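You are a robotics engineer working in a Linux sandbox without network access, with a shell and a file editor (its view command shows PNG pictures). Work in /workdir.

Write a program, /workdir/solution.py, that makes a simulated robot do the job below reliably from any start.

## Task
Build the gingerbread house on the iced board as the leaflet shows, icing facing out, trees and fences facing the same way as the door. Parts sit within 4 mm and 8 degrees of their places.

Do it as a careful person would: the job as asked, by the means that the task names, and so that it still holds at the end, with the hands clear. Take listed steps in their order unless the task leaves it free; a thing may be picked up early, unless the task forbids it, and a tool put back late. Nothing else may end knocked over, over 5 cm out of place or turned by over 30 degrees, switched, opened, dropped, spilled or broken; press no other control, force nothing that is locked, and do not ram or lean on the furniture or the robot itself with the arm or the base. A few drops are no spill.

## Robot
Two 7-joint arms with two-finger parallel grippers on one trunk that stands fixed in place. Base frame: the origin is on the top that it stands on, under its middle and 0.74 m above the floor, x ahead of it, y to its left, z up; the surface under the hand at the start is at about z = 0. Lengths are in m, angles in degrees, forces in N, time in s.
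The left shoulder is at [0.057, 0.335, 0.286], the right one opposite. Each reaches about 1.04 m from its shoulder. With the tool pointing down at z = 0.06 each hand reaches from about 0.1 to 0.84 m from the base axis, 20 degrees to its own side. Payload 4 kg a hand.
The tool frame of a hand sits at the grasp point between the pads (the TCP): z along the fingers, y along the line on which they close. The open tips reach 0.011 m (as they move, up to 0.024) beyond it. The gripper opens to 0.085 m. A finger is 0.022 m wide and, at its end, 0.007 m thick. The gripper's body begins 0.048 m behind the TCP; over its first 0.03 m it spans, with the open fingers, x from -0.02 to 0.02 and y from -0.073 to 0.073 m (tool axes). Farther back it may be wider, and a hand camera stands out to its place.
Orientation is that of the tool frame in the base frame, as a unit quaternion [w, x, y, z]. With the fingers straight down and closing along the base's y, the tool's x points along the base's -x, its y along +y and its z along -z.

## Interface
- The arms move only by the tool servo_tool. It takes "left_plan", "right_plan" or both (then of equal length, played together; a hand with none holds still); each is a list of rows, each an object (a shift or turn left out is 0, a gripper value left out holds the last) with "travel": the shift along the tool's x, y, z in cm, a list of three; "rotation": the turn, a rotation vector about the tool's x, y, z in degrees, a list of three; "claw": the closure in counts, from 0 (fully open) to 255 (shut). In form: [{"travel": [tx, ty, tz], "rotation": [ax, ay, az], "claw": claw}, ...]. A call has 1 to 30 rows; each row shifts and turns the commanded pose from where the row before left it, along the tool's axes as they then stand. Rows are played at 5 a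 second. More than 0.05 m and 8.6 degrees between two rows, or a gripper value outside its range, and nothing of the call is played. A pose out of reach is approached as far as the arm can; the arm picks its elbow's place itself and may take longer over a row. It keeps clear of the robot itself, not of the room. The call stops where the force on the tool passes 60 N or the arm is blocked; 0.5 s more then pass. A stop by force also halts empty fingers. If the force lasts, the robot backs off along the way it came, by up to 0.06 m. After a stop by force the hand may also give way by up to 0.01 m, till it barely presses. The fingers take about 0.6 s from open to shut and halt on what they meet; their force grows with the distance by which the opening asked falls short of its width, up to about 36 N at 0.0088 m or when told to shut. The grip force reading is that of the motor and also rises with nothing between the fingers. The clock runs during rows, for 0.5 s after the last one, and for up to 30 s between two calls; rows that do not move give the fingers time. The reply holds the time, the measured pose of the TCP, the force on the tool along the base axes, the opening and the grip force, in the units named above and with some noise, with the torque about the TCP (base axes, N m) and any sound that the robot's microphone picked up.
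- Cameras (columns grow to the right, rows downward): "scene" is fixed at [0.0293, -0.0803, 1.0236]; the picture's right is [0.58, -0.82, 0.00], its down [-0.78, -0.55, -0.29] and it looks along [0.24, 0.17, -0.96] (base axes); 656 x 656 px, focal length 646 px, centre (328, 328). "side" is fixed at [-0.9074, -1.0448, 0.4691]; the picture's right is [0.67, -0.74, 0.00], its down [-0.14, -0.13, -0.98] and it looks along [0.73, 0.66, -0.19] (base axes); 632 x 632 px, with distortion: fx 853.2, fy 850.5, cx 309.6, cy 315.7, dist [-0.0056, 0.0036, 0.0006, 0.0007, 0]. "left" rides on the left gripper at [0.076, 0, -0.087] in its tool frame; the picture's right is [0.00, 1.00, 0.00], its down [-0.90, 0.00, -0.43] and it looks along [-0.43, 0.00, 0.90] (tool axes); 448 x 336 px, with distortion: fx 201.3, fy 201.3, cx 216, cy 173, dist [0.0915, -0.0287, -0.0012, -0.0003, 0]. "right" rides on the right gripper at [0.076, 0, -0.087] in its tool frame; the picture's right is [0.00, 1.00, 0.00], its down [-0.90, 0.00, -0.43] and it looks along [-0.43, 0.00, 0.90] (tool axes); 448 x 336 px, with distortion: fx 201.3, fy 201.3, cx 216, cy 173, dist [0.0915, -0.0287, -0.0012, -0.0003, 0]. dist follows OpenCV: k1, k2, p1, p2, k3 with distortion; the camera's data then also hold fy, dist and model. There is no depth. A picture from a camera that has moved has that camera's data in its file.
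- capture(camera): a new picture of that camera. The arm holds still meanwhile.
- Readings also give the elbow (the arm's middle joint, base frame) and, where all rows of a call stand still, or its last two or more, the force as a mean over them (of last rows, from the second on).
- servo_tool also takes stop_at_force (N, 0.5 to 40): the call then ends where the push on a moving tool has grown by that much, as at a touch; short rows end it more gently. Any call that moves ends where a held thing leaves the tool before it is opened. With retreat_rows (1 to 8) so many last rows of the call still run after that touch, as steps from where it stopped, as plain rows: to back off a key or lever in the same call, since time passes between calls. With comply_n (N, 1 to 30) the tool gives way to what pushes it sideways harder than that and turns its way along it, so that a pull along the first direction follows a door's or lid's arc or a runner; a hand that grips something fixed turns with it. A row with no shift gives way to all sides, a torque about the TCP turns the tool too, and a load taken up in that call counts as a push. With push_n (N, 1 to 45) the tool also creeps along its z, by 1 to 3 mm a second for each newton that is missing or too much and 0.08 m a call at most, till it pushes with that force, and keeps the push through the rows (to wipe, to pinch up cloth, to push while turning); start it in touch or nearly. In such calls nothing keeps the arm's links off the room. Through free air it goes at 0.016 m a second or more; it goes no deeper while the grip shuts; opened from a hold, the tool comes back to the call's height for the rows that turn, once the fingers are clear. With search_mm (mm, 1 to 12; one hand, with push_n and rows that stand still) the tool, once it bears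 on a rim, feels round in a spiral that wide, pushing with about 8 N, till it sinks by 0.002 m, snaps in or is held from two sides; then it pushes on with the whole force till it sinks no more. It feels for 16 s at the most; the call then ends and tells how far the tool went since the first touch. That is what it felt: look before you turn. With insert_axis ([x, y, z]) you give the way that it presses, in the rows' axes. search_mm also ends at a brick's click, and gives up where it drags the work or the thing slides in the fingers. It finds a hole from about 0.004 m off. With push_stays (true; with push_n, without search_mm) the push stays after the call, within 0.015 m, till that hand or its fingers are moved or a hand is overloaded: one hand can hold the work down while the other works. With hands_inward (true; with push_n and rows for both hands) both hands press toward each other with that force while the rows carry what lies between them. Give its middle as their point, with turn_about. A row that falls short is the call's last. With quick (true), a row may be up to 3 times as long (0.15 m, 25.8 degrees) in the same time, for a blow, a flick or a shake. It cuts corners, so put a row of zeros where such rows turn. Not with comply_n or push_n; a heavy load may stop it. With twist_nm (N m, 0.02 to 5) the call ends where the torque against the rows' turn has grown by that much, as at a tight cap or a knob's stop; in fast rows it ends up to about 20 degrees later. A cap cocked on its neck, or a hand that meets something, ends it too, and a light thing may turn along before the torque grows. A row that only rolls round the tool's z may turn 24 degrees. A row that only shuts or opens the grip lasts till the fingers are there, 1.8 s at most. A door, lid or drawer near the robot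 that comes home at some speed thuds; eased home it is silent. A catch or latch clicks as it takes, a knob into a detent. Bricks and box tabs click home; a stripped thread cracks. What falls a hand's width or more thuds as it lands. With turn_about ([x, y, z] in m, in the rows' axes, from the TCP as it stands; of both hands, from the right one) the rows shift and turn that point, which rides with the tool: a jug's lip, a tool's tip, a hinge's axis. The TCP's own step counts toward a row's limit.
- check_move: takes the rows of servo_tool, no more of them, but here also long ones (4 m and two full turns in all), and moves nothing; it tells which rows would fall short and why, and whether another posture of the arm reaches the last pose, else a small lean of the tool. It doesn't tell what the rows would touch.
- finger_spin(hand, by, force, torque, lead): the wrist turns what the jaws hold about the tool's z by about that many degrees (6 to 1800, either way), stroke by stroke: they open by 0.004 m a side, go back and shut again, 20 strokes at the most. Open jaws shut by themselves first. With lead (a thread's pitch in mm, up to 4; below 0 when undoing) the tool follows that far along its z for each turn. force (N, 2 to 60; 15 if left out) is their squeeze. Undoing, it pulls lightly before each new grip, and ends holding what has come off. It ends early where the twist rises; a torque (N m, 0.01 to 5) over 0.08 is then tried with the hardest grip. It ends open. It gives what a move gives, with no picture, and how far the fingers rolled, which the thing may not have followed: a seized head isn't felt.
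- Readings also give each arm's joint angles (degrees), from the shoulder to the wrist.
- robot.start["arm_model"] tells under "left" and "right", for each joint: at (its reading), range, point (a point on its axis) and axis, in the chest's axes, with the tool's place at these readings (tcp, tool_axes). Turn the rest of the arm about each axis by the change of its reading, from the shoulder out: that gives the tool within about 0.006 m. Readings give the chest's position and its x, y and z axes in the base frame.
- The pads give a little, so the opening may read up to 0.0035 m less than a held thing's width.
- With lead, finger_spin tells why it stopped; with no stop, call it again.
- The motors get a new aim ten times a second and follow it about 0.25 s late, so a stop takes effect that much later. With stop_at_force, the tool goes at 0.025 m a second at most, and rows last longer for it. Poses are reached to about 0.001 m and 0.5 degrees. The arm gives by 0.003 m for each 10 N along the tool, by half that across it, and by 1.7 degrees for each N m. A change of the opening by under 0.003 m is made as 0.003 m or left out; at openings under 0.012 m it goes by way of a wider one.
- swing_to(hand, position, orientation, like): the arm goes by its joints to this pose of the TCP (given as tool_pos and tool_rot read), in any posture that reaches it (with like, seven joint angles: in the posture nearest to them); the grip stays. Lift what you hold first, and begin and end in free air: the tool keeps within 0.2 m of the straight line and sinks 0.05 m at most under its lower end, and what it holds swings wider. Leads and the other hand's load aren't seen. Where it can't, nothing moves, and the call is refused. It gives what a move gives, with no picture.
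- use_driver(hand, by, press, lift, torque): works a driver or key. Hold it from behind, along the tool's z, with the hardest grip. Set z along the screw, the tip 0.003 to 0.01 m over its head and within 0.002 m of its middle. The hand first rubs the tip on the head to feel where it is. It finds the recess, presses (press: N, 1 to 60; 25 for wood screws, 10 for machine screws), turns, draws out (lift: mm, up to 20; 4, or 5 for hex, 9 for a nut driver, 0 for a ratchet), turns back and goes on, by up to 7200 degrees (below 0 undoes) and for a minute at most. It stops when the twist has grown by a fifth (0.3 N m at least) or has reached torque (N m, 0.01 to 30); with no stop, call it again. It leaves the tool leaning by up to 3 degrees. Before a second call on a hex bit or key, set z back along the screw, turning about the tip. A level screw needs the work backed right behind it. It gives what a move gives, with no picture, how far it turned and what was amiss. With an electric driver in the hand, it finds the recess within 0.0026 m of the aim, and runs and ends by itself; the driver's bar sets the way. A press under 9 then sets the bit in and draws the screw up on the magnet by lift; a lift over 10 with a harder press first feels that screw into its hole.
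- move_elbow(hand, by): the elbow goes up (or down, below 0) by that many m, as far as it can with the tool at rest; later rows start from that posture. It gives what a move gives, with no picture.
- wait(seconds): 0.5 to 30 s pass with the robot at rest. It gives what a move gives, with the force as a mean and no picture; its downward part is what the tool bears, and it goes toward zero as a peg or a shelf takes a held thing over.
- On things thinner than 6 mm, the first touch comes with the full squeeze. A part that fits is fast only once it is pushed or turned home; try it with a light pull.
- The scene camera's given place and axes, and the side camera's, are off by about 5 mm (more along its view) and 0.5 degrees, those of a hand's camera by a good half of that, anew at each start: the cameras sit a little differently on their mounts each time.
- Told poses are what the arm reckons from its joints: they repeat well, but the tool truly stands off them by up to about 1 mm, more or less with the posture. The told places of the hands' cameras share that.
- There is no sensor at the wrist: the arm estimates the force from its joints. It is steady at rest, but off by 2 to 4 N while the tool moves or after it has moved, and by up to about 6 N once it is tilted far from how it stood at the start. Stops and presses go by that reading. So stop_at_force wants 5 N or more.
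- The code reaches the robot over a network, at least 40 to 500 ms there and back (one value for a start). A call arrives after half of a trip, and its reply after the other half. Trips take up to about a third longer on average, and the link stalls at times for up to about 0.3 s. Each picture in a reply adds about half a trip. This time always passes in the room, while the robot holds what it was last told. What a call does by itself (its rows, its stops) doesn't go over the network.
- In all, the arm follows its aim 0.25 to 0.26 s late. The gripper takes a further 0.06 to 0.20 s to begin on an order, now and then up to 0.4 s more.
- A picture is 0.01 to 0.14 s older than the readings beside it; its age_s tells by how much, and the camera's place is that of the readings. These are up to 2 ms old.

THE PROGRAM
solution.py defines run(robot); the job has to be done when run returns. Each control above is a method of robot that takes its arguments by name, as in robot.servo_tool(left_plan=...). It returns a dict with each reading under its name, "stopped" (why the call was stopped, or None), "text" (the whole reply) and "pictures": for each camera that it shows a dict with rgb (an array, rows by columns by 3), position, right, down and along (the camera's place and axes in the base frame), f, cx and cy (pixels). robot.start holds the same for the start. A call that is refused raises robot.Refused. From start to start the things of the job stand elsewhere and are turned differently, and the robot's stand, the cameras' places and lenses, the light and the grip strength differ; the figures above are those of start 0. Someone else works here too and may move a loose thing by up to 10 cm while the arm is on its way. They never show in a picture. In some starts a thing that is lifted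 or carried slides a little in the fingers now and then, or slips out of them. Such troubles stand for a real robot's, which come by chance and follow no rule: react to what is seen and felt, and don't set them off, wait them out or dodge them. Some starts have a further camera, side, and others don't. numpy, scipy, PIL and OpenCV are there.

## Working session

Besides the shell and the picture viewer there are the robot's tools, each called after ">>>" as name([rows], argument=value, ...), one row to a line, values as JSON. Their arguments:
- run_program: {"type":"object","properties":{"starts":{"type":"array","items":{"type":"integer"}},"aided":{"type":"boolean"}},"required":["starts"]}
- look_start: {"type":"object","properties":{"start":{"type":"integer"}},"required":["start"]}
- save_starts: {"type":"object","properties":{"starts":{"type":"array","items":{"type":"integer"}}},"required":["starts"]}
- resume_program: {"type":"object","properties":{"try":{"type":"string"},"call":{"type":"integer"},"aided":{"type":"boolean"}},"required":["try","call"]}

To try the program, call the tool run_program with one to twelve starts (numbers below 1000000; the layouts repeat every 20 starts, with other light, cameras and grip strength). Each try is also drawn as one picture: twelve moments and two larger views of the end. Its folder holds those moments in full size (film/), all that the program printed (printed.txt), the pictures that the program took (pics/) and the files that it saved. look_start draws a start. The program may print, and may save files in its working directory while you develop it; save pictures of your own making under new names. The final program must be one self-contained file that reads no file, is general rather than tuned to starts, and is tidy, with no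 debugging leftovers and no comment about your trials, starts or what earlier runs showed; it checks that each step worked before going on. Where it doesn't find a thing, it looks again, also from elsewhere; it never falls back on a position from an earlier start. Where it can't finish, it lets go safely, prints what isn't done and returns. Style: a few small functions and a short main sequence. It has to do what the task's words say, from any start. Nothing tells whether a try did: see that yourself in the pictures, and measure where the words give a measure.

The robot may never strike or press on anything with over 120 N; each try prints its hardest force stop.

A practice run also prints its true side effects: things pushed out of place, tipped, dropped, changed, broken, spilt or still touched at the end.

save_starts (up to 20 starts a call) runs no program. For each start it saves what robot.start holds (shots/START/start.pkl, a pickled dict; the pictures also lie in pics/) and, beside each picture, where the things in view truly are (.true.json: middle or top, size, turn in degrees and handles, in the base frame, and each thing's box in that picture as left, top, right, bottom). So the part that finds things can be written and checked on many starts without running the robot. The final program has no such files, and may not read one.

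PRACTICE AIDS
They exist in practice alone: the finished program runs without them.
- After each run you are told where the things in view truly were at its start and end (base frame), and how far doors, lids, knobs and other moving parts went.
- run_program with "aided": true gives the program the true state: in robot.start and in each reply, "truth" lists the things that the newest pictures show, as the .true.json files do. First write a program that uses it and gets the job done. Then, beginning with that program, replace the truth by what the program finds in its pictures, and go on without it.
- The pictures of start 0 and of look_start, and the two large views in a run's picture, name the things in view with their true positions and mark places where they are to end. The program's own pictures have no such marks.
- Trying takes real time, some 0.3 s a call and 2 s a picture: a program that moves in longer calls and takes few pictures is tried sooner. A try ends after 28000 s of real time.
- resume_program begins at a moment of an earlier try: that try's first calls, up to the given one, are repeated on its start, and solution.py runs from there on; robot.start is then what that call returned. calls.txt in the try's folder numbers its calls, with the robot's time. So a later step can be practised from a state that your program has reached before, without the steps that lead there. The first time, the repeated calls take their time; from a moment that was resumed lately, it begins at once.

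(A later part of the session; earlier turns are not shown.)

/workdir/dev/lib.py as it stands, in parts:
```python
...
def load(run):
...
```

```bash
cd /workdir/runs; tail -22 015_start6/say.txt | cut -c1-200; echo; grep -v " board " 015_start5/say.txt | sed -n '/STEP left roof/,$p' | head -80| cut -c1-190
```

```text
 121 #45 p18   found fence [ 333.4 -207.     6.9] ypr [-82.7   0.   -0. ] 299/411 err [-0.6 -1.   0.9] tilt 0
 121 #45 p18   found tree [ 389.5 -171.     6. ] ypr [-82.2   0.1   0. ] 448/562 err [-0.5 -0.1 -0.2] tilt 0
 121 #45 p18   found tree [ 399.1 -246.7    6. ] ypr [-82.1  -0.1   0.1] 317/418 err [-0.9 -0.7 -0.3] tilt 0
 121 #45 p18   found chimney [ 222.9 -209.2    0.1] ypr [-128.7    0.     0.1] 177/279 err [-1.1 -0.2  0.4] tilt 0
 121 #45 p18   found lollipop [ 546.1 -357.2    4.5] ypr [-155.2   82.1    5.2] 332/382 err [-0.5 -1.4  1.1] tilt 82
 121 #45 p18 STEP door gable
 142 #49 p19   refit gable [-0.3  0.   0.1] ypr [0.2 0.1 0. ] 114/118 err [ 0.3 -0.2 -0.1] tilt 0
 142 #49 p19   face False icing 0.30 red 1.00 seen 0.86
 142 #49 p19   plan left cost 0.8 tilt 0 [-0.   0.  94.9] ypr [  0.   0. 180.] [ 18.  27.   0. 103.  -0.  51.  76.] [49. 35.  2. 90.  1. 58. 39.]
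 155 #54 p20   refit gable [-0.4  0.3 -0.1] ypr [-0. -0.  0.] 122/135 err [ 0.6  0.2 -0.4] tilt 0
 159 #55 p20     [around] [-0.1 -0.2  0.2] ypr [-0.1 -0.1 -0. ] F=[0.4, -0.2, 1.3] gap=22.9 grip=0.1
 160 #56 p20   !! left None ['heard: crash']
 160 #56 p20     pinch 0 0.0075 28.6
 160 #56 p20     [shut] [-0.1 -0.1  0.2] ypr [-0.1 -0.1 -0. ] F=[0.4, -0.1, 1.3] gap=7.5 grip=28.6
 163 #57 p20     [lifted] [ 0.3 -0.5 -0.3] ypr [-0.1 -0.1  0.1] F=[2.0, -0.1, -1.1] gap=8.1 grip=28.5
 169 #60 p20     [entry] [-0.5  0.4 -0.4] ypr [-0.2  0.1 -0. ] F=[0.5, 1.0, 0.3] gap=8.1 grip=28.9
 182 #64 p20   watch doubt [0.46 0.59] best sum 0.66 [ 0.18 -0.19  0.18]
 182 #66 p22   board [ 0.6  0.4 -0. ] ypr [-0. -0. -0.] [('416/416', '[-0.6  0.1 -0.1] ypr [ 0. -0.  0.]'), ('408/408', '[ 1.1  0.1 -1.5] ypr [ 0.   0.1 -0. ]')]
 182 #66 p22   slid? 55/194 75/188 [-7.5  1.1  1.9] ypr [-0.7 11.5  0.8]
 182 #66 p22   regard gable [1.8 0.9 0.4] ypr [-0.5 -0.8  0.9] 55/194 err [ -88.2 -357.6   42.5] tilt 0
 182 #66 p22 TROUBLE the gable is not to be seen where it should be
 182 #66 p22 cpu 25

 401 #201 p66 STEP left roof slab
 416 #208 p67   refit roof slab [-0.8 -0.4 -0.1] ypr [ 0.2 -0.  -0. ] 187/200 err [ 0.7  0.3 -0.7] tilt 0
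 416 #208 p67   plan right cost 2.2 tilt 15 [ 4.   0.  20.6] ypr [  0.  15. 180.] [79. 43. 10. 96. 13. 37. 97.] [ 71.  55.  12.  68.  22.  86. 117.]
 436 #217 p68   refit roof slab [-0.1 -0.2 -0.3] ypr [-0.1  0.  -0. ] 162/180 err [ 0.3  0.3 -0.9] tilt 0
 438 #218 p68     [around] [ 0.2 -0.6 -0.3] ypr [-0.1 -0.2  0.1] F=[0.2, 0.1, -0.9] gap=80.0 grip=0.0
 440 #219 p68     pinch 0 0.0659 2.5
 440 #219 p68     [shut] [ 0.2 -0.5 -0.7] ypr [-0.1 -0.2  0.1] F=[0.2, 0.2, -0.9] gap=65.9 grip=2.5
 442 #220 p68     [lifted] [-0.1 -0.1 -0.5] ypr [-0.1 -0.1  0.1] F=[0.1, 0.1, -2.4] gap=65.9 grip=2.3
 447 #223 p68     [entry] [-0.4 -0.2  0.2] ypr [-0.3 -0.1  0.1] F=[0.2, -0.8, -2.8] gap=65.9 grip=2.9
 456 #226 p68   watch doubt [0.51 0.49] best sum 0.38 [0.05 0.19 0.17]
 456 #228 p70   regard roof slab [ 0.7 -0.3 -1. ] ypr [-0.3 -0.1 -0.2] 133/151 err [-0.  -0.5 -1.1] tilt 40
 456 #228 p70     at [-0.1 -0.3 29.1] ypr [-0.   0.1 -0.1] F [0.2, -0.8, -2.8] grip 2.9
 458 #231 p72   regard roof slab [-0.4  0.1  0.5] ypr [-0.1 -0.2 -0.1] 108/128 err [ 0.3 -0.6 -0.6] tilt 40
 458 #231 p72     at [-0.5  0.  12.5] ypr [-0.1 -0.2 -0.3] F [0.6, 1.1, -2.6] grip 1.9
 462 #235 p72     [poised] [-0.3 -0.5  0.5] ypr [ 0.2  0.2 -0.3] F=[0.8, -0.5, -3.0] gap=65.9 grip=2.3
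 463 #236 p72     [in] [ 0.1 -0.3  0.7] ypr [-0.   0.3  0.1] F=[0.6, -0.9, -1.9] gap=65.9 grip=3.0
 464 #237 p72     [seated] [-0.3 -0.2 -0.2] ypr [0.  0.1 0.1] F=[0.8, -0.8, -1.6] gap=65.9 grip=2.5
 464 #239 p74   regard roof slab [ 0.2 -0.2 -0.3] ypr [ 0.1 -0.1 -0.2] 96/116 err [ 0.2 -0.1 -0.3] tilt 40
 464 #239 p74     at [0.5 0.2 0.9] ypr [ 0.1 -0.3 -0.1] F [0.8, -0.8, -1.6] grip 2.5
 467 #243 p76   regard roof slab [ 0.4 -1.3 -1.9] ypr [-0.3  0.7 -0.1] 82/97 err [-0.3 -1.3 -1.6] tilt 40
 467 #243 p76   PLACED left roof slab 1.7 mm 0.5 deg [ 1.  -1.1 -0.9] ypr [-0.2  0.4 -0.1]
 467 #243 p76 STEP right roof slab
 480 #249 p77   refit roof slab [ 0.5  0.7 -0.4] ypr [ 0.1 -0.   0.1] 197/206 err [-0.4  0.3 -0.5] tilt 0
 480 #249 p77   plan right cost 4.1 tilt 0 [-0.   0.  18.3] ypr [  0.   0. 180.] [ 81.  46.   0.  87.  -0.  47. -26.] [-27.  42. -50. 124. -27.  19.  14.]
 483 #250 p77   plan right cost 4.1 tilt 15 [-3.9  0.  20.3] ypr [  0. -15. 180.] [ 90.  40.   7. 103.   8.  24. -37.] [   7.   37.    1.  110.  -50.   59. -144.]
 484 #251 p77   plan right cost 4.1 tilt 15 [ 3.9  0.  20.3] ypr [  0.  15. 180.] [ 77.  55.  -2.  68.  -5.  71. -21.] [-19.  44. -38. 109. -23.  44.  11.]
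 486 #252 p77   plan right cost 4.2 tilt 0 [-0.   0.  18.3] ypr [  0.   0. 180.] [ 81.  46.   0.  87.  -0.  47. -26.] [ -18.   36.  -34.  124.  -51.   26. -144.]
 487 #253 p77   plan right cost 4.2 tilt 0 [ 0.  -0.  18.3] ypr [-180.    0. -180.] [ 72.  47. -15.  86.  15.  48. 142.] [-27.  42. -50. 124. -27.  19.  14.]
 494 #258 p78   refit roof slab [ 0.5  0.8 -0.5] ypr [-0.1  0.  -0.1] 168/180 err [-0.7  0.7 -0.8] tilt 0
 497 #259 p78     [around] [-0.4 -0.3 -0. ] ypr [ 0.1  0.3 -0.2] F=[0.3, 0.8, -1.2] gap=79.6 grip=0.0
 498 #260 p78     pinch 0 0.0659 1.2
 500 #262 p78     pinch 1 0.0659 3.7
 500 #262 p78     [shut] [-0.4 -0.1 -0.1] ypr [0.1 0.  0.2] F=[0.1, 0.7, -0.9] gap=65.9 grip=3.7
 502 #263 p78     [lifted] [-0.4 -0.3 -1.1] ypr [0.1 0.  0.2] F=[-0.5, 0.5, -1.5] gap=65.9 grip=3.7
 513 #266 p78     [entry] [0.3 0.5 0.5] ypr [-0.1 -0.2 -0.1] F=[-0.4, 0.0, -1.4] gap=65.9 grip=2.8
 521 #269 p78   watch doubt [0.2  0.25] best sum 0.45 [0.09 0.16 0.1 ]
 521 #271 p80   regard roof slab [ 0.8 -0.3  0.1] ypr [-0.2  0.1  0.8] 149/179 err [-0.9  0.5 -0.5] tilt 39
 521 #271 p80     at [ 1.   0.6 29.9] ypr [-0.1 -0.1  0.9] F [-0.4, 0.0, -1.4] grip 2.8
 523 #274 p82   regard roof slab [-0.2  0.5 -0.4] ypr [-0.  -0.2  0.1] 157/193 err [-1.2  0.4 -0.6] tilt 40
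 523 #274 p82     at [ 0.4  0.4 11.4] ypr [-0.2 -0.1  0.2] F [0.3, 0.2, 0.6] grip 3.7
 527 #278 p82     [poised] [ 0.1 -0.4  0.3] ypr [ 0.3 -0.1 -0.2] F=[-1.0, 0.2, -1.4] gap=65.9 grip=3.6
 528 #279 p82     [in] [ 0.1 -0.6 -0.1] ypr [ 0.3 -0.1 -0.2] F=[-0.2, 0.3, -1.5] gap=65.9 grip=3.4
 529 #280 p82     [seated] [ 0.  -0.5  0.1] ypr [ 0.3 -0.1 -0.2] F=[-0.9, 0.0, -0.7] gap=65.9 grip=3.3
 529 #282 p84   regard roof slab [ 0.1 -0.1 -0.2] ypr [ 0.1  0.5 -0.5] 108/127 err [-0.9  1.1 -0.3] tilt 40
 529 #282 p84     at [-0.1  0.  -0.2] ypr [-0.2  0.4 -0.2] F [-0.9, 0.0, -0.7] grip 3.3
 532 #286 p86   regard roof slab [-0.4  1.  -0.5] ypr [-0.1  0.   0.3] 123/148 err [-0.5  0.7 -1.2] tilt 40
 532 #286 p86   PLACED right roof slab 1.2 mm 0.6 deg [-0.5  1.  -0.6] ypr [-0.3  0.5  0.1]
 532 #286 p86 STEP chimney
 549 #292 p87   refit chimney [-0.8  0.9 -0. ] ypr [-1.2  0.  -0. ] 42/77 err [-0.6  0.4 -0.3] tilt 0
 549 #292 p87   plan left cost 0.4 tilt 0 [-0.  -0.  38.9] ypr [ 90.   0. 180.] [ 64.  42. -15.  94.  14.  46. 141.] [ 47.  32.   0.  88.  -0.  61. 134.]
 575 #300 p88   refit chimney [0.1 0.3 0.1] ypr [-0.4 -0.   0.1] 75/77 err [-0.1  0.6 -0.2] tilt 0
 577 #301 p88     [around] [ 1.  -0.1  0.3] ypr [-0.2 -0.1 -0.1] F=[0.6, -0.6, 1.5] gap=48.4 grip=0.0
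 578 #302 p88     pinch 0 0.032 2.3
 578 #302 p88     [shut] [ 0.6 -0.2 -0.1] ypr [-0.2 -0.1 -0.1] F=[-2.9, -1.2, -0.2] gap=32.0 grip=2.3
 580 #303 p88     [lifted] [ 0.4 -0.2  0.5] ypr [-0.2 -0.2 -0.1] F=[-1.9, -2.5, -0.2] gap=32.0 grip=2.0
 584 #305 p88     [entry] [-0.2  0.6 -0.1] ypr [-0.1  0.   0.2] F=[-2.9, -1.7, 0.8] gap=32.0 grip=1.9
 591 #308 p88   watch doubt [0.82 0.91] best sum 1.45 [ 0.16 -0.16  0.12]
 591 #310 p90   regard chimney [-0.1 -0.2 -1.4] ypr [0.1 2.4 0.5] 58/63 err [-0.4  1.7 -0.6] tilt 0
 591 #310 p90     at [ 0.2 -0.7 33.7] ypr [0.1 2.6 0.5] F [-2.9, -1.7, 0.8] grip 1.9
 594 #313 p92   slid? 36/57 36/54 [ 0.9 -0.1 -0.2] ypr [-0.  -6.8  0.7]
 594 #313 p92   regard chimney [0.3 0.  0.7] ypr [-0.2 -0.8  0.8] 36/57 err [-0.2  0.6 -1.3] tilt 2
 594 #313 p92     at [ 0.3  0.3 10. ] ypr [-0.1 -0.9  0.8] F [-0.6, -1.9, -0.3] grip 2.5
 598 #317 p92     [poised] [ 0.1 -0.2 -0.1] ypr [ 0.  -0.  -0.1] F=[-0.8, -1.6, 0.0] gap=32.0 grip=2.3
 599 #318 p92     [in] [0.3 0.  0.6] ypr [ 0.  -0.  -0.1] F=[-1.2, -1.0, 0.5] gap=32.0 grip=2.2
 600 #319 p92     [seated] [ 0.  -0.4 -0.9] ypr [ 0.  -0.  -0.1] F=[-2.2, -1.0, 2.5] gap=32.0 grip=2.3
 600 #321 p94   slid? 30/53 31/53 [-0.4  1.5  1.5] ypr [-0.3  2.8  0.4]
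 600 #321 p94   regard chimney [-0.   1.3  1.5] ypr [-0.1  0.5  0.6] 30/53 err [-1.2  0.4  0.8] tilt 1
 600 #321 p94     at [-0.3  1.3  3.1] ypr [-0.2  0.4  0.5] F [-2.2, -1.0, 2.5] grip 2.3
 602 #322 p94     [seated] [-0.3 -0.4 -0.7] ypr [ 0.2 -0.  -0.1] F=[-1.9, -1.0, 5.8] gap=32.0 grip=2.8
 602 #324 p96   regard chimney [-0.2  0.6  3.3] ypr [-0.1  0.9  0.4] 32/48 err [-2.4  0.6  1. ] tilt 1
 602 #324 p96     at [-0.5  1.6  3.4] ypr [-0.4  1.3  1. ] F [-1.9, -1.0, 5.8] grip 2.8
 602 #324 p96   MISSED
 604 #327 p98   slid? 31/51 31/51 [0.2 0.1 0.5] ypr [-0.2 -1.5  0.3]
 604 #327 p98   regard chimney [0.2 0.1 0.5] ypr [-0.2 -1.5  0.3] 31/51 err [-2.2  0.4  1.1] tilt 2
 604 #327 p98     at [ 0.3  0.2 10.4] ypr [-0.  -1.3  0.3] F [-1.7, -0.4, 0.9] grip 1.9
 609 #331 p98     [poised] [-0.1 -0.1  0.3] ypr [ 0.  -0.1  0.1] F=[-1.9, 0.1, 0.2] gap=32.0 grip=2.0
 610 #332 p98     [in] [-0.1  0.1 -0.7] ypr [ 0.  -0.1  0.1] F=[-1.1, -0.7, 1.7] gap=32.0 grip=2.0
 611 #333 p98     [seated] [-0.1  0.1 -1.3] ypr [ 0.  -0.1  0.1] F=[-0.3, -0.6, 3.9] gap=32.0 grip=2.7
 611 #335 p100   regard chimney [-1.3  0.2  3.1] ypr [-0.5  1.   0.2] 33/45 err [-2.9 -0.5  1.5] tilt 1
 611 #335 p100     at [-1.5 -0.2  3.8] ypr [-0.5  1.   0.1] F [-0.3, -0.6, 3.9] grip 2.7
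```

```bash
cd /workdir; cat > solution.py <<'EOF'
def run(robot):
    def claw(c, n=1):
        return robot.servo_tool(left_plan=[{"claw": c}] * n)
    for c in [232, 233, 234, 235, 235, 235, 236, 236, 236, 237, 237, 237, 238, 238, 238, 239, 239, 240, 241]:
        claw(215)
        r = claw(c)
        w = robot.wait(seconds=0.7)
        print(c, "asked %.2f" % (85 * (1 - c / 255)), r["left_finger_gap"], r["left_finger_force"], w["left_finger_gap"], w["left_finger_force"], r["left_wrist_force"], r["stopped"], [l for l in r["text"].splitlines() if "heard" in l])
        if r["stopped"] or "crash" in r["text"]: break
EOF
for r in 003 004 005 006 007 008; do echo $r; grep -h -i "claw\|grip" runs/${r}_start0/printed.txt | head -14 | cut -c1-150; done; python - <<'EOF'
import json,glob
d=json.load(open(glob.glob('/workdir/shots/5/pics/*scene*.true.json')[0])); print(d.keys(), [k for k in d['things'][0]]); print({k:v for k,v in d.items() if k!='things'})
EOF
```

```text
003
004
grip 0 0.0853 0.1 t 91.8
grip 100 0.0524 0.1 t 93.0
grip 180 0.0252 0.0 t 94.2
grip 220 0.0112 0.0 t 95.4
grip 235 0.0069 0.0 t 96.4
grip 255 0.0 28.3 t 97.4
grip 0 0.0853 0.1 t 98.8
grip 0 0.0853 0.0 t 184.9
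grip 100 0.0524 0.1 t 186.2
grip 180 0.0252 0.1 t 187.2
grip 220 0.0112 0.1 t 188.2
grip 235 0.0064 0.1 t 189.2
grip 255 0.0 28.8 t 190.2
grip 0 0.0853 0.2 t 191.6
005
006
  [above] t=86.6 [-0.33 -0.12 -0.15] ypr [ 0.09  0.12 -0.15] F=[ 1.  -0.6 -2.1] tq=[0.08 0.11 0.03] gap=27.6 grip=0.0 stop=None
  [around] t=87.5 [-0.24 -0.02 -0.05] ypr [0.09 0.13 0.02] F=[-0.2 -1.6 -0.6] tq=[ 0.33 -0.12  0.06] gap=27.6 grip=0.0 stop=None
  [shut] t=88.7 [-0.33 -0.12  0.05] ypr [ 0.09  0.12 -0.15] F=[-0.1 -1.5 -0.4] tq=[ 0.31 -0.07  0.05] gap=6.0 grip=34.1 stop=None
  [wait] t=89.8 [-0.33 -0.12 -0.05] ypr [ 0.09  0.12 -0.15] F=[-0.1 -1.5 -0.4] tq=[ 0.32 -0.07  0.08] gap=6.0 grip=34.2 stop=None
  [lift] t=91.3 [-0.03 -0.2  -0.45] ypr [ 0.09  0.2  -0.23] F=[ 1.3  1.3 -0.6] tq=[-0.29  0.17  0.03] gap=6.0 grip=34.5 stop=None
  [up] t=92.6 [ 0.18 -0.29 -0.45] ypr [ 0.09  0.2  -0.23] F=[ 0.2  1.  -1.5] tq=[-0.12 -0.02 -0.01] gap=6.0 grip=34.0 stop=None
  [over] t=99.4 [-0.11 -0.21 -0.52] ypr [-0.22 -0.28  0.06] F=[ 1.7 -1.2 -1. ] tq=[0.2  0.37 0.06] gap=6.0 grip=34.5 stop=None
  [hover] t=100.6 [ 0.08 -0.42 -0.52] ypr [0.11 0.04 0.23] F=[ 2.2  1.  -2.3] tq=[-0.16  0.31 -0.03] gap=6.0 grip=34.4 stop=None
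  [down 10] t=110.5 [-0.31 -0.3  -0.42] ypr [0.11 0.04 0.07] F=[ 2.   0.9 -1.9] tq=[-0.12  0.3   0.04] gap=6.0 grip=34.2 stop=None
  [down 6] t=111.2 [-0.31 -0.2  -0.32] ypr [0.11 0.04 0.07] F=[ 1.8  0.6 -1. ] tq=[-0.12  0.19  0.18] gap=6.0 grip=34.6 stop=None
  [down 2] t=112.0 [-0.22 -0.41 -0.52] ypr [0.11 0.04 0.07] F=[1.7 0.4 0.1] tq=[-0.14  0.28  0.13] gap=6.0 grip=34.1 stop=None
  [down -2] t=112.7 [ 0.6  -0.05 -0.82] ypr [0.11 0.04 0.07] F=[ 1.8  1.2 -0.6] tq=[-0.17  0.29  0.1 ] gap=6.0 grip=34.1 stop=None
  [open] t=113.9 [ 0.29 -0.33 -0.72] ypr [0.11 0.04 0.07] F=[ 1.8  1.3 -0.4] tq=[-0.17  0.27  0.09] gap=28.0 grip=0.1 stop=None
  [above] t=127.6 [ 0.6  -0.15  0.31] ypr [-0.05 -0.07 -0.06] F=[ 3.6  0.4 -1.9] tq=[-0.15  0.46  0.14] gap=28.0 grip=0.0 stop=None
007
  [around] t=21.1 [ 0.41 -0.17  0.2 ] ypr [ 0.11 -0.08  0.08] F=[ 0.1 -0.6 -2. ] tq=[0.26 0.01 0.09] gap=24.8 grip=0.0 stop=None
233 asked 7.33 gap 7.6 grip 0.1 [ 0.2 -0.5 -1.9] []
234 asked 7.00 gap 7.6 grip 0.1 [ 0.2 -0.6 -1.9] []
235 asked 6.67 gap 7.1 grip 0.1 [ 0.3 -0.6 -1.9] []
236 asked 6.33 gap 7.1 grip 2.4 [ 0.4 -0.6 -2. ] []
237 asked 6.00 gap 6.9 grip 3.1 [ 0.6 -1.1 -2.2] []
238 asked 5.67 gap 6.9 grip 3.5 [ 0.8 -0.9 -1.3] []
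239 asked 5.33 gap 6.9 grip 4.0 [ 1.1 -0.4 -0.7] []
240 asked 5.00 gap 6.9 grip 4.3 [ 0.5  0.2 -0.3] []
241 asked 4.67 gap 6.0 grip 29.5 [ 0.   0.3 -1.3] ['heard: crash']
242 asked 4.33 gap 4.1 grip 0.1 [ 0.   0.3 -1.3] []
243 asked 4.00 gap 4.1 grip 0.0 [ 0.   0.3 -1.3] []
244 asked 3.67 gap 4.1 grip 0.0 [ 0.1  0.3 -1.3] []
245 asked 3.33 gap 4.1 grip 0.1 [ 0.   0.3 -1.3] []
008
  [around] t=20.6 [-0.59 -0.14  0.6 ] ypr [0.27 0.17 0.16] F=[ 1.4 -0.4 -1. ] tq=[-0.06  0.14  0.02] gap=24.8 grip=0.0 stop=None
  [grip] t=21.9 [-0.42  0.27  0.3 ] ypr [-0.21  0.08  0.08] F=[ 1.  -0.3 -0.7] tq=[0.03 0.16 0.02] gap=6.9 grip=3.2 stop=None
  [lift] t=23.4 [ 0.11 -0.09 -0.4 ] ypr [-0.21  0.08  0.08] F=[ 0.  -2.9 -1.3] tq=[0.37 0.09 0.04] gap=6.9 grip=3.8 stop=None
  [up] t=24.6 [ 0.51 -0.16 -0.3 ] ypr [-0.21  0.25  0.07] F=[-0.1  0.  -0.9] tq=[0.03 0.04 0.11] gap=6.9 grip=3.5 stop=None
  [over] t=27.2 [-0.45 -1.17 -0.2 ] ypr [-0.06  0.24 -0.08] F=[ 0.9  0.  -2.4] tq=[0.08 0.14 0.04] gap=6.9 grip=3.3 stop=None
    at [-0.13 -0.16  7.5 ] ypr [0.22 0.08 0.08] dF [-0.9 -0.2 -0.2] gap 0.0069 grip 3.7 [([0.336, 0.009, 0.067], -93.0, 0)] []
    at [-0.2   1.24  7.9 ] ypr [0.22 0.08 0.08] dF [-1.3  1.8 -1.1] gap 0.0069 grip 3.5 [([0.337, 0.009, 0.067], -93.0, 1)] []
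    at [-0.12 -0.46  8.5 ] ypr [0.22 0.08 0.08] dF [-0.1  0.4  0.5] gap 0.0069 grip 3.3 [([0.336, 0.009, 0.067], -93.0, 0)] []
    at [ 0.32  1.79 10.1 ] ypr [0.22 0.   0.16] dF [-0.3  0.   4.7] gap 0.0069 grip 3.9 [([0.338, 0.009, 0.071], -93.0, 0)] []
    at [-0.39 -0.97  5.5 ] ypr [0.22 0.08 0.08] dF [ 0.  -0.1  2.2] gap 0.0069 grip 3.2 [([0.336, 0.01, 0.066], -93.0, 1)] []
    at [0.12 1.79 7.9 ] ypr [0.22 0.   0.16] dF [-0.1  0.6  5. ] gap 0.0069 grip 4.6 [([0.338, 0.01, 0.071], -93.0, 1)] []
    at [-0.28 -1.37  4.1 ] ypr [0.22 0.08 0.08] dF [-1.  -1.4 -0.1] gap 0.0069 grip 3.5 [([0.335, 0.01, 0.067], -93.0, 1)] []
    at [0.06 2.88 6.8 ] ypr [0.22 0.   0.16] dF [ 0.7 -0.1  5.2] gap 0.0069 grip 3.9 [([0.339, 0.01, 0.071], -93.0, 0)] []
    at [ 0.17 -1.58  4.8 ] ypr [0.06 0.   0.  ] dF [-1.2  0.2  4.2] gap 0.0069 grip 3.6 [([0.335, 0.01, 0.071], -93.0, 1)] []
dict_keys(['time_s', 'things']) ['name', 'centre', 'size', 'yaw', 'tilt', 'foot_top_z', 'box']
{'time_s': 0.0}
```

>>> resume_program(try="015_start6", call=55)

```text
start 6: the program ran to its end; ended at 237 s after 54 calls; force stops 0; side effects: gin front broken; bit~0/2 is still touched; picture: runs/016_start6/film.png
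truly, at the start (base frame, m): iced board middle [0.4, -0.019, 0.009], turned -88.0 degrees; door gable middle [0.468, 0.196, 0.059], turned -94.0 degrees; window gable middle [0.478, 0.336, 0.059], turned -94.0 degrees; gingerbread wall middle [0.418, 0.34, 0.038], turned -94.0 degrees; biscuit tree middle [0.39, -0.171, 0.041], turned -83.0 degrees; biscuit fence middle [0.334, -0.206, 0.025], turned -83.0 degrees; gingerbread wall middle [0.408, 0.2, 0.038], turned -94.0 degrees; biscuit tree middle [0.4, -0.246, 0.041], turned -83.0 degrees; biscuit fence middle [0.347, -0.305, 0.025], turned -83.0 degrees; red lollipop middle [0.515, -0.367, 0.008], turned -70.0 degrees; roof slab middle [0.208, 0.293, 0.012], turned 158.0 degrees; roof slab middle [0.275, 0.15, 0.012], turned -93.0 degrees; biscuit chimney middle [0.224, -0.209, 0.019], turned 50.0 degrees; biscuit rack middle [0.37, -0.252, 0.009], turned -83.0 degrees; gingerbread leaflet middle [0.628, 0.01, 0.133], turned -90.0 degrees; biscuit rack middle [0.443, 0.268, 0.009], turned -94.0 degrees
truly, at the end (base frame, m): iced board middle [0.4, -0.019, 0.009], turned -88.0 degrees; door gable middle [-8.45, 0.847, -60.687], turned -94.0 degrees; window gable middle [0.478, 0.336, 0.059], turned -94.0 degrees; gingerbread wall middle [0.418, 0.34, 0.038], turned -94.0 degrees; biscuit tree middle [0.39, -0.171, 0.041], turned -83.0 degrees; biscuit fence middle [0.334, -0.206, 0.025], turned -83.0 degrees; gingerbread wall middle [0.408, 0.2, 0.038], turned -94.0 degrees; biscuit tree middle [0.4, -0.246, 0.041], turned -83.0 degrees; biscuit fence middle [0.347, -0.305, 0.025], turned -83.0 degrees; red lollipop middle [0.515, -0.367, 0.008], turned -70.0 degrees; roof slab middle [0.208, 0.293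, 0.012], turned 158.0 degrees; roof slab middle [0.275, 0.15, 0.012], turned -93.0 degrees; biscuit chimney middle [0.224, -0.209, 0.019], turned 50.0 degrees; biscuit rack middle [0.443, 0.268, 0.009], turned -94.0 degrees; piston rod middle [0.275, -0.54, 0.05], turned -90.0 degrees; gingerbread leaflet middle [0.628, 0.01, 0.133], turned -90.0 degrees
232 asked 7.67 0.0081 0.1 0.0081 0.1 [0.4, -0.1, 1.3] None []
233 asked 7.33 0.0081 0.0 0.0081 0.0 [0.4, -0.1, 1.3] None []
234 asked 7.00 0.0068 1.8 0.0068 1.4 [0.4, -0.2, 1.4] None []
235 asked 6.67 0.0068 4.0 0.0068 3.1 [0.3, -0.1, 1.3] None []
235 asked 6.67 0.0075 0.1 0.0075 0.0 [0.3, -0.1, 1.3] None []
235 asked 6.67 0.0073 0.0 0.0073 0.0 [0.4, -0.1, 1.3] None []
236 asked 6.33 0.0068 1.4 0.0068 1.4 [0.3, 0.0, 1.5] None []
236 asked 6.33 0.0068 3.6 0.0068 3.2 [0.4, 0.0, 1.4] None []
236 asked 6.33 0.0068 3.8 0.0068 4.7 [0.4, 0.0, 1.5] None []
237 asked 6.00 0.0068 4.0 0.0068 4.4 [0.4, 0.0, 1.5] None []
237 asked 6.00 0.0068 4.3 0.0068 3.9 [0.4, 0.0, 1.5] None []
237 asked 6.00 0.0068 4.4 0.0068 4.5 [0.3, 0.0, 1.5] None []
238 asked 5.67 0.0068 4.2 0.0068 4.8 [0.5, 0.0, 1.5] None []
238 asked 5.67 0.0068 4.4 0.0068 4.3 [0.3, 0.1, 1.4] None []
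238 asked 5.67 0.0068 4.7 0.0068 4.2 [0.3, 0.0, 1.4] None []
239 asked 5.33 0.0068 4.3 0.0068 4.6 [0.2, 0.1, 1.4] None []
239 asked 5.33 0.0068 4.5 0.0068 4.8 [0.1, 0.0, 1.5] None []
240 asked 5.00 0.0081 29.5 0.0081 29.6 [0.2, 0.1, 1.4] None ['heard: crash']
```

```bash
cd /workdir/runs; sed -n '/STEP door/,/STEP window/p' 015_start0/say.txt | grep -v " board " | tail -22 | cut -c1-170; sed -n '/STEP left wall/,/STEP right wall/p' 015_start0/say.txt | grep -v "poised" | sed -n '9,40p' | cut -c1-200
```

```text
 142 #61 p20   watch doubt [0.43 0.58] best sum 0.70 [ 0.1  -0.17  0.17]
 142 #63 p22   regard gable [-0.9  0.2  1.9] ypr [0.1 0.6 0. ] 174/213 err [ 0.3 -0.1  1. ] tilt 3
 142 #63 p22     at [-2.9 -0.5 42.3] ypr [ 0.1  3.9 -0.2] F [0.7, -0.7, -1.4] grip 3.9
 144 #66 p24   regard gable [-0.3 -0.8 -0.5] ypr [ 0.   0.1 -0.8] 176/218 err [-0.6 -0.3  0.6] tilt 3
 144 #66 p24     at [-2.5 -0.7 18.9] ypr [ 0.2  3.7 -0.7] F [0.4, 0.8, -3.4] grip 4.0
 147 #70 p24     [poised] [-0.4  0.2  0.3] ypr [-0.1  0.1 -0.1] F=[1.1, 0.4, -2.1] gap=6.9 grip=3.7
 150 #71 p24     [in] [-2.   0.6 -2.3] ypr [ 0.3 -0.1 -0.3] F=[1.6, -1.2, 3.5] gap=7.1 grip=3.7
 150 #73 p26   regard gable [-0.7  0.4  2.7] ypr [ 0.5 -0.1  0.1] 141/171 err [ 0.8 -0.9  0.9] tilt 1
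 150 #73 p26     at [ 1.6  2.3 11.1] ypr [ 0.2 -0.3  1.1] F [1.6, -1.2, 3.5] grip 3.7
 150 #73 p26   MISSED
 151 #76 p28   regard gable [-1.2 -0.3  0.8] ypr [-0.   0.9 -0.3] 179/216 err [ 0.4 -0.2  1.5] tilt 4
 151 #76 p28     at [-3.2 -0.4 20.8] ypr [-0.2  4.3 -0.2] F [0.7, 0.4, -1.9] grip 3.7
 155 #80 p28     [poised] [0.3 0.8 0.5] ypr [ 0.3  0.3 -0.1] F=[0.6, -0.2, -2.1] gap=6.9 grip=3.7
 157 #81 p28     [in] [-0.5  0.7  0.1] ypr [ 0.1 -0.2  0.1] F=[0.0, -0.4, -0.9] gap=6.9 grip=3.9
 157 #83 p30   regard gable [-1.8  0.3 -0.3] ypr [0.4 1.8 0. ] 127/157 err [-0.1 -1.5  0.7] tilt 2
 157 #83 p30     at [-0.6  0.7  5.8] ypr [0.3 1.6 0.3] F [0.0, -0.4, -0.9] grip 3.9
 158 #84 p30     [seated] [-0.1  0.4  0.2] ypr [ 0.1 -0.1 -0. ] F=[0.6, 0.5, 0.2] gap=6.9 grip=3.8
 158 #86 p32   regard gable [ 0.2 -0.2  0.4] ypr [ 0.4 -0.3 -0.2] 116/143 err [ 0.4 -0.9  1.2] tilt 1
 158 #86 p32     at [-1.   0.1  0.4] ypr [0.2 1.3 0.1] F [0.6, 0.5, 0.2] grip 3.8
 161 #90 p34   regard gable [ 0.5 -0.  -1.1] ypr [-0.3 -1.3 -0. ] 268/280 err [ 0.5 -1.2  0.1] tilt 0
 161 #90 p34   PLACED door gable 0.9 mm 0.1 deg [-0.6 -0.1 -0.7] ypr [-0.1  0.   0.1]
 161 #90 p34 STEP window gable
 254 #143 p48     [lifted] [ 0.1  0.1 -0.2] ypr [-0.   0.  -0.1] F=[0.8, 0.1, -0.5] gap=6.9 grip=4.6
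 259 #146 p48     [entry] [0.  0.5 0.1] ypr [-0.   0.   0.1] F=[1.5, 0.0, -2.8] gap=6.9 grip=4.6
 277 #150 p48   watch doubt [0.77 3.25] best sum 4.03 [-0.   -0.18  0.1 ]
 277 #152 p50   board [-0.7 -0.9 -0. ] ypr [ 0. -0.  0.] [('196/196', '[-1.4 -1.   0. ] ypr [-0. -0. -0.]'), ('138/138', '[ 0.8  1.  -0.4] ypr [-0.1 -0.   0.1]')]
 277 #152 p50   regard wall [-0.5  0.8  1.8] ypr [0.4 0.2 0.7] 99/143 err [ 0.2 -0.   1.1] tilt 0
 277 #152 p50     at [-1.9  1.6 86.8] ypr [25.4  0.2  0.6] F [1.5, 0.0, -2.8] grip 4.6
 282 #155 p52   board [-0.1  0.  -0. ] ypr [0. 0. 0.] [('130/131', '[-1.4 -0.7  0.1] ypr [-0. -0. -0.]'), ('93/96', '[ 0.9  0.9 -0.4] ypr [-0.1 -0.   0. ]')]
 282 #155 p52   regard wall [ 0.3 -2.4 -1.2] ypr [-0.6  0.  -2.3] 58/68 err [-0.5  0.8  0.2] tilt 0
 282 #155 p52     at [ 0.3 -3.2 16.9] ypr [-0.8 -0.  -3.2] F [0.9, 0.7, -2.7] grip 4.3
 286 #160 p52     [in] [ 0.4  0.3 -2.4] ypr [-0.  -0.3  0.1] F=[-0.4, 0.8, 3.1] gap=6.9 grip=4.4
 286 #162 p54   board [ 0.1 -0.1 -0. ] ypr [0. 0. 0.] [('123/123', '[-1.4 -0.7 -0.1] ypr [-0. -0.  0.]'), ('77/77', '[ 0.9  0.9 -0.3] ypr [-0.1  0.   0. ]')]
 286 #162 p54   regard wall [-1.4  0.6 -0.4] ypr [-0.1  1.7 -0.2] 28/29 err [ 0.8 -0.2 -0.4] tilt 2
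 286 #162 p54     at [-2.1  2.7 10.3] ypr [0.5 1.4 2.1] F [-0.4, 0.8, 3.1] grip 4.4
 286 #162 p54   MISSED
 288 #165 p56   board [ 0.   0.1 -0. ] ypr [-0.  0.  0.] [('125/125', '[-1.4 -0.6  0. ] ypr [-0.  0.  0.]'), ('96/97', '[ 0.9  0.9 -0.4] ypr [-0.1  0.   0. ]')]
 288 #165 p56   regard wall [ 1.1 -1.6  0.8] ypr [-0.4 -1.  -1.8] 65/68 err [-0.1  0.5  0.6] tilt 2
 288 #165 p56     at [ 1.4 -2.1 18.3] ypr [ 0.1 -1.  -1.7] F [1.9, 1.6, -2.3] grip 4.5
 292 #170 p56     [in] [ 0.3  0.6 -2.7] ypr [0.  0.  0.2] F=[0.0, 0.7, 3.9] gap=6.9 grip=5.0
 292 #172 p58   board [-0.   0.1 -0. ] ypr [0. 0. 0.] [('120/120', '[-1.4 -0.6  0.1] ypr [-0.1 -0.   0. ]'), ('77/77', '[ 1.   0.9 -0.3] ypr [-0.1  0.   0. ]')]
 292 #172 p58   regard wall [-1.6  0.8 -0.1] ypr [-0.1  1.6 -0.2] 27/28 err [ 0.7 -0.5 -0.4] tilt 1
 292 #172 p58     at [-2.   2.6 10.3] ypr [0.3 1.7 1.4] F [0.0, 0.7, 3.9] grip 5.0
 292 #172 p58   MISSED
 293 #175 p60   board [ 0.  -0.1 -0. ] ypr [-0.  0.  0.] [('123/123', '[-1.3 -0.7  0.1] ypr [-0. -0.  0.]'), ('95/95', '[ 0.9  0.9 -0.4] ypr [-0.1  0.   0. ]')]
 293 #175 p60   regard wall [ 1.2 -1.3  0.9] ypr [-0.6 -1.  -1.4] 70/71 err [-0.1  0.4  0.1] tilt 2
 293 #175 p60     at [ 1.4 -2.7 18.8] ypr [-0.2 -1.1 -1.3] F [0.9, -1.3, -1.0] grip 4.4
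 298 #180 p60     [in] [ 0.  -0.  -2.2] ypr [ 0.2 -0.  -0.1] F=[0.6, -0.3, 4.0] gap=6.9 grip=5.0
 298 #182 p62   board [-0. -0. -0.] ypr [-0.  0.  0.] [('117/117', '[-1.4 -0.6  0.1] ypr [-0. -0.  0.]'), ('77/77', '[ 1.   1.  -0.3] ypr [-0.1  0.   0.1]')]
 298 #182 p62   regard wall [-1.6  0.7 -0.2] ypr [-0.1  1.5 -0.2] 27/28 err [ 0.7 -1.1 -0.4] tilt 1
 298 #182 p62     at [-2.   3.1 10.3] ypr [0.3 1.5 1.3] F [0.6, -0.3, 4.0] grip 5.0
 298 #182 p62   MISSED
 299 #185 p64   board [-0.   0.2  0. ] ypr [-0.  0. -0.] [('121/121', '[-1.4 -0.6  0.1] ypr [-0. -0. -0.]'), ('96/97', '[ 0.9  0.8 -0.3] ypr [-0.1  0.   0. ]')]
 299 #185 p64   regard wall [ 0.7 -1.9  0.6] ypr [-0.5 -0.5 -1.9] 69/70 err [0.1 0.4 0.2] tilt 1
```

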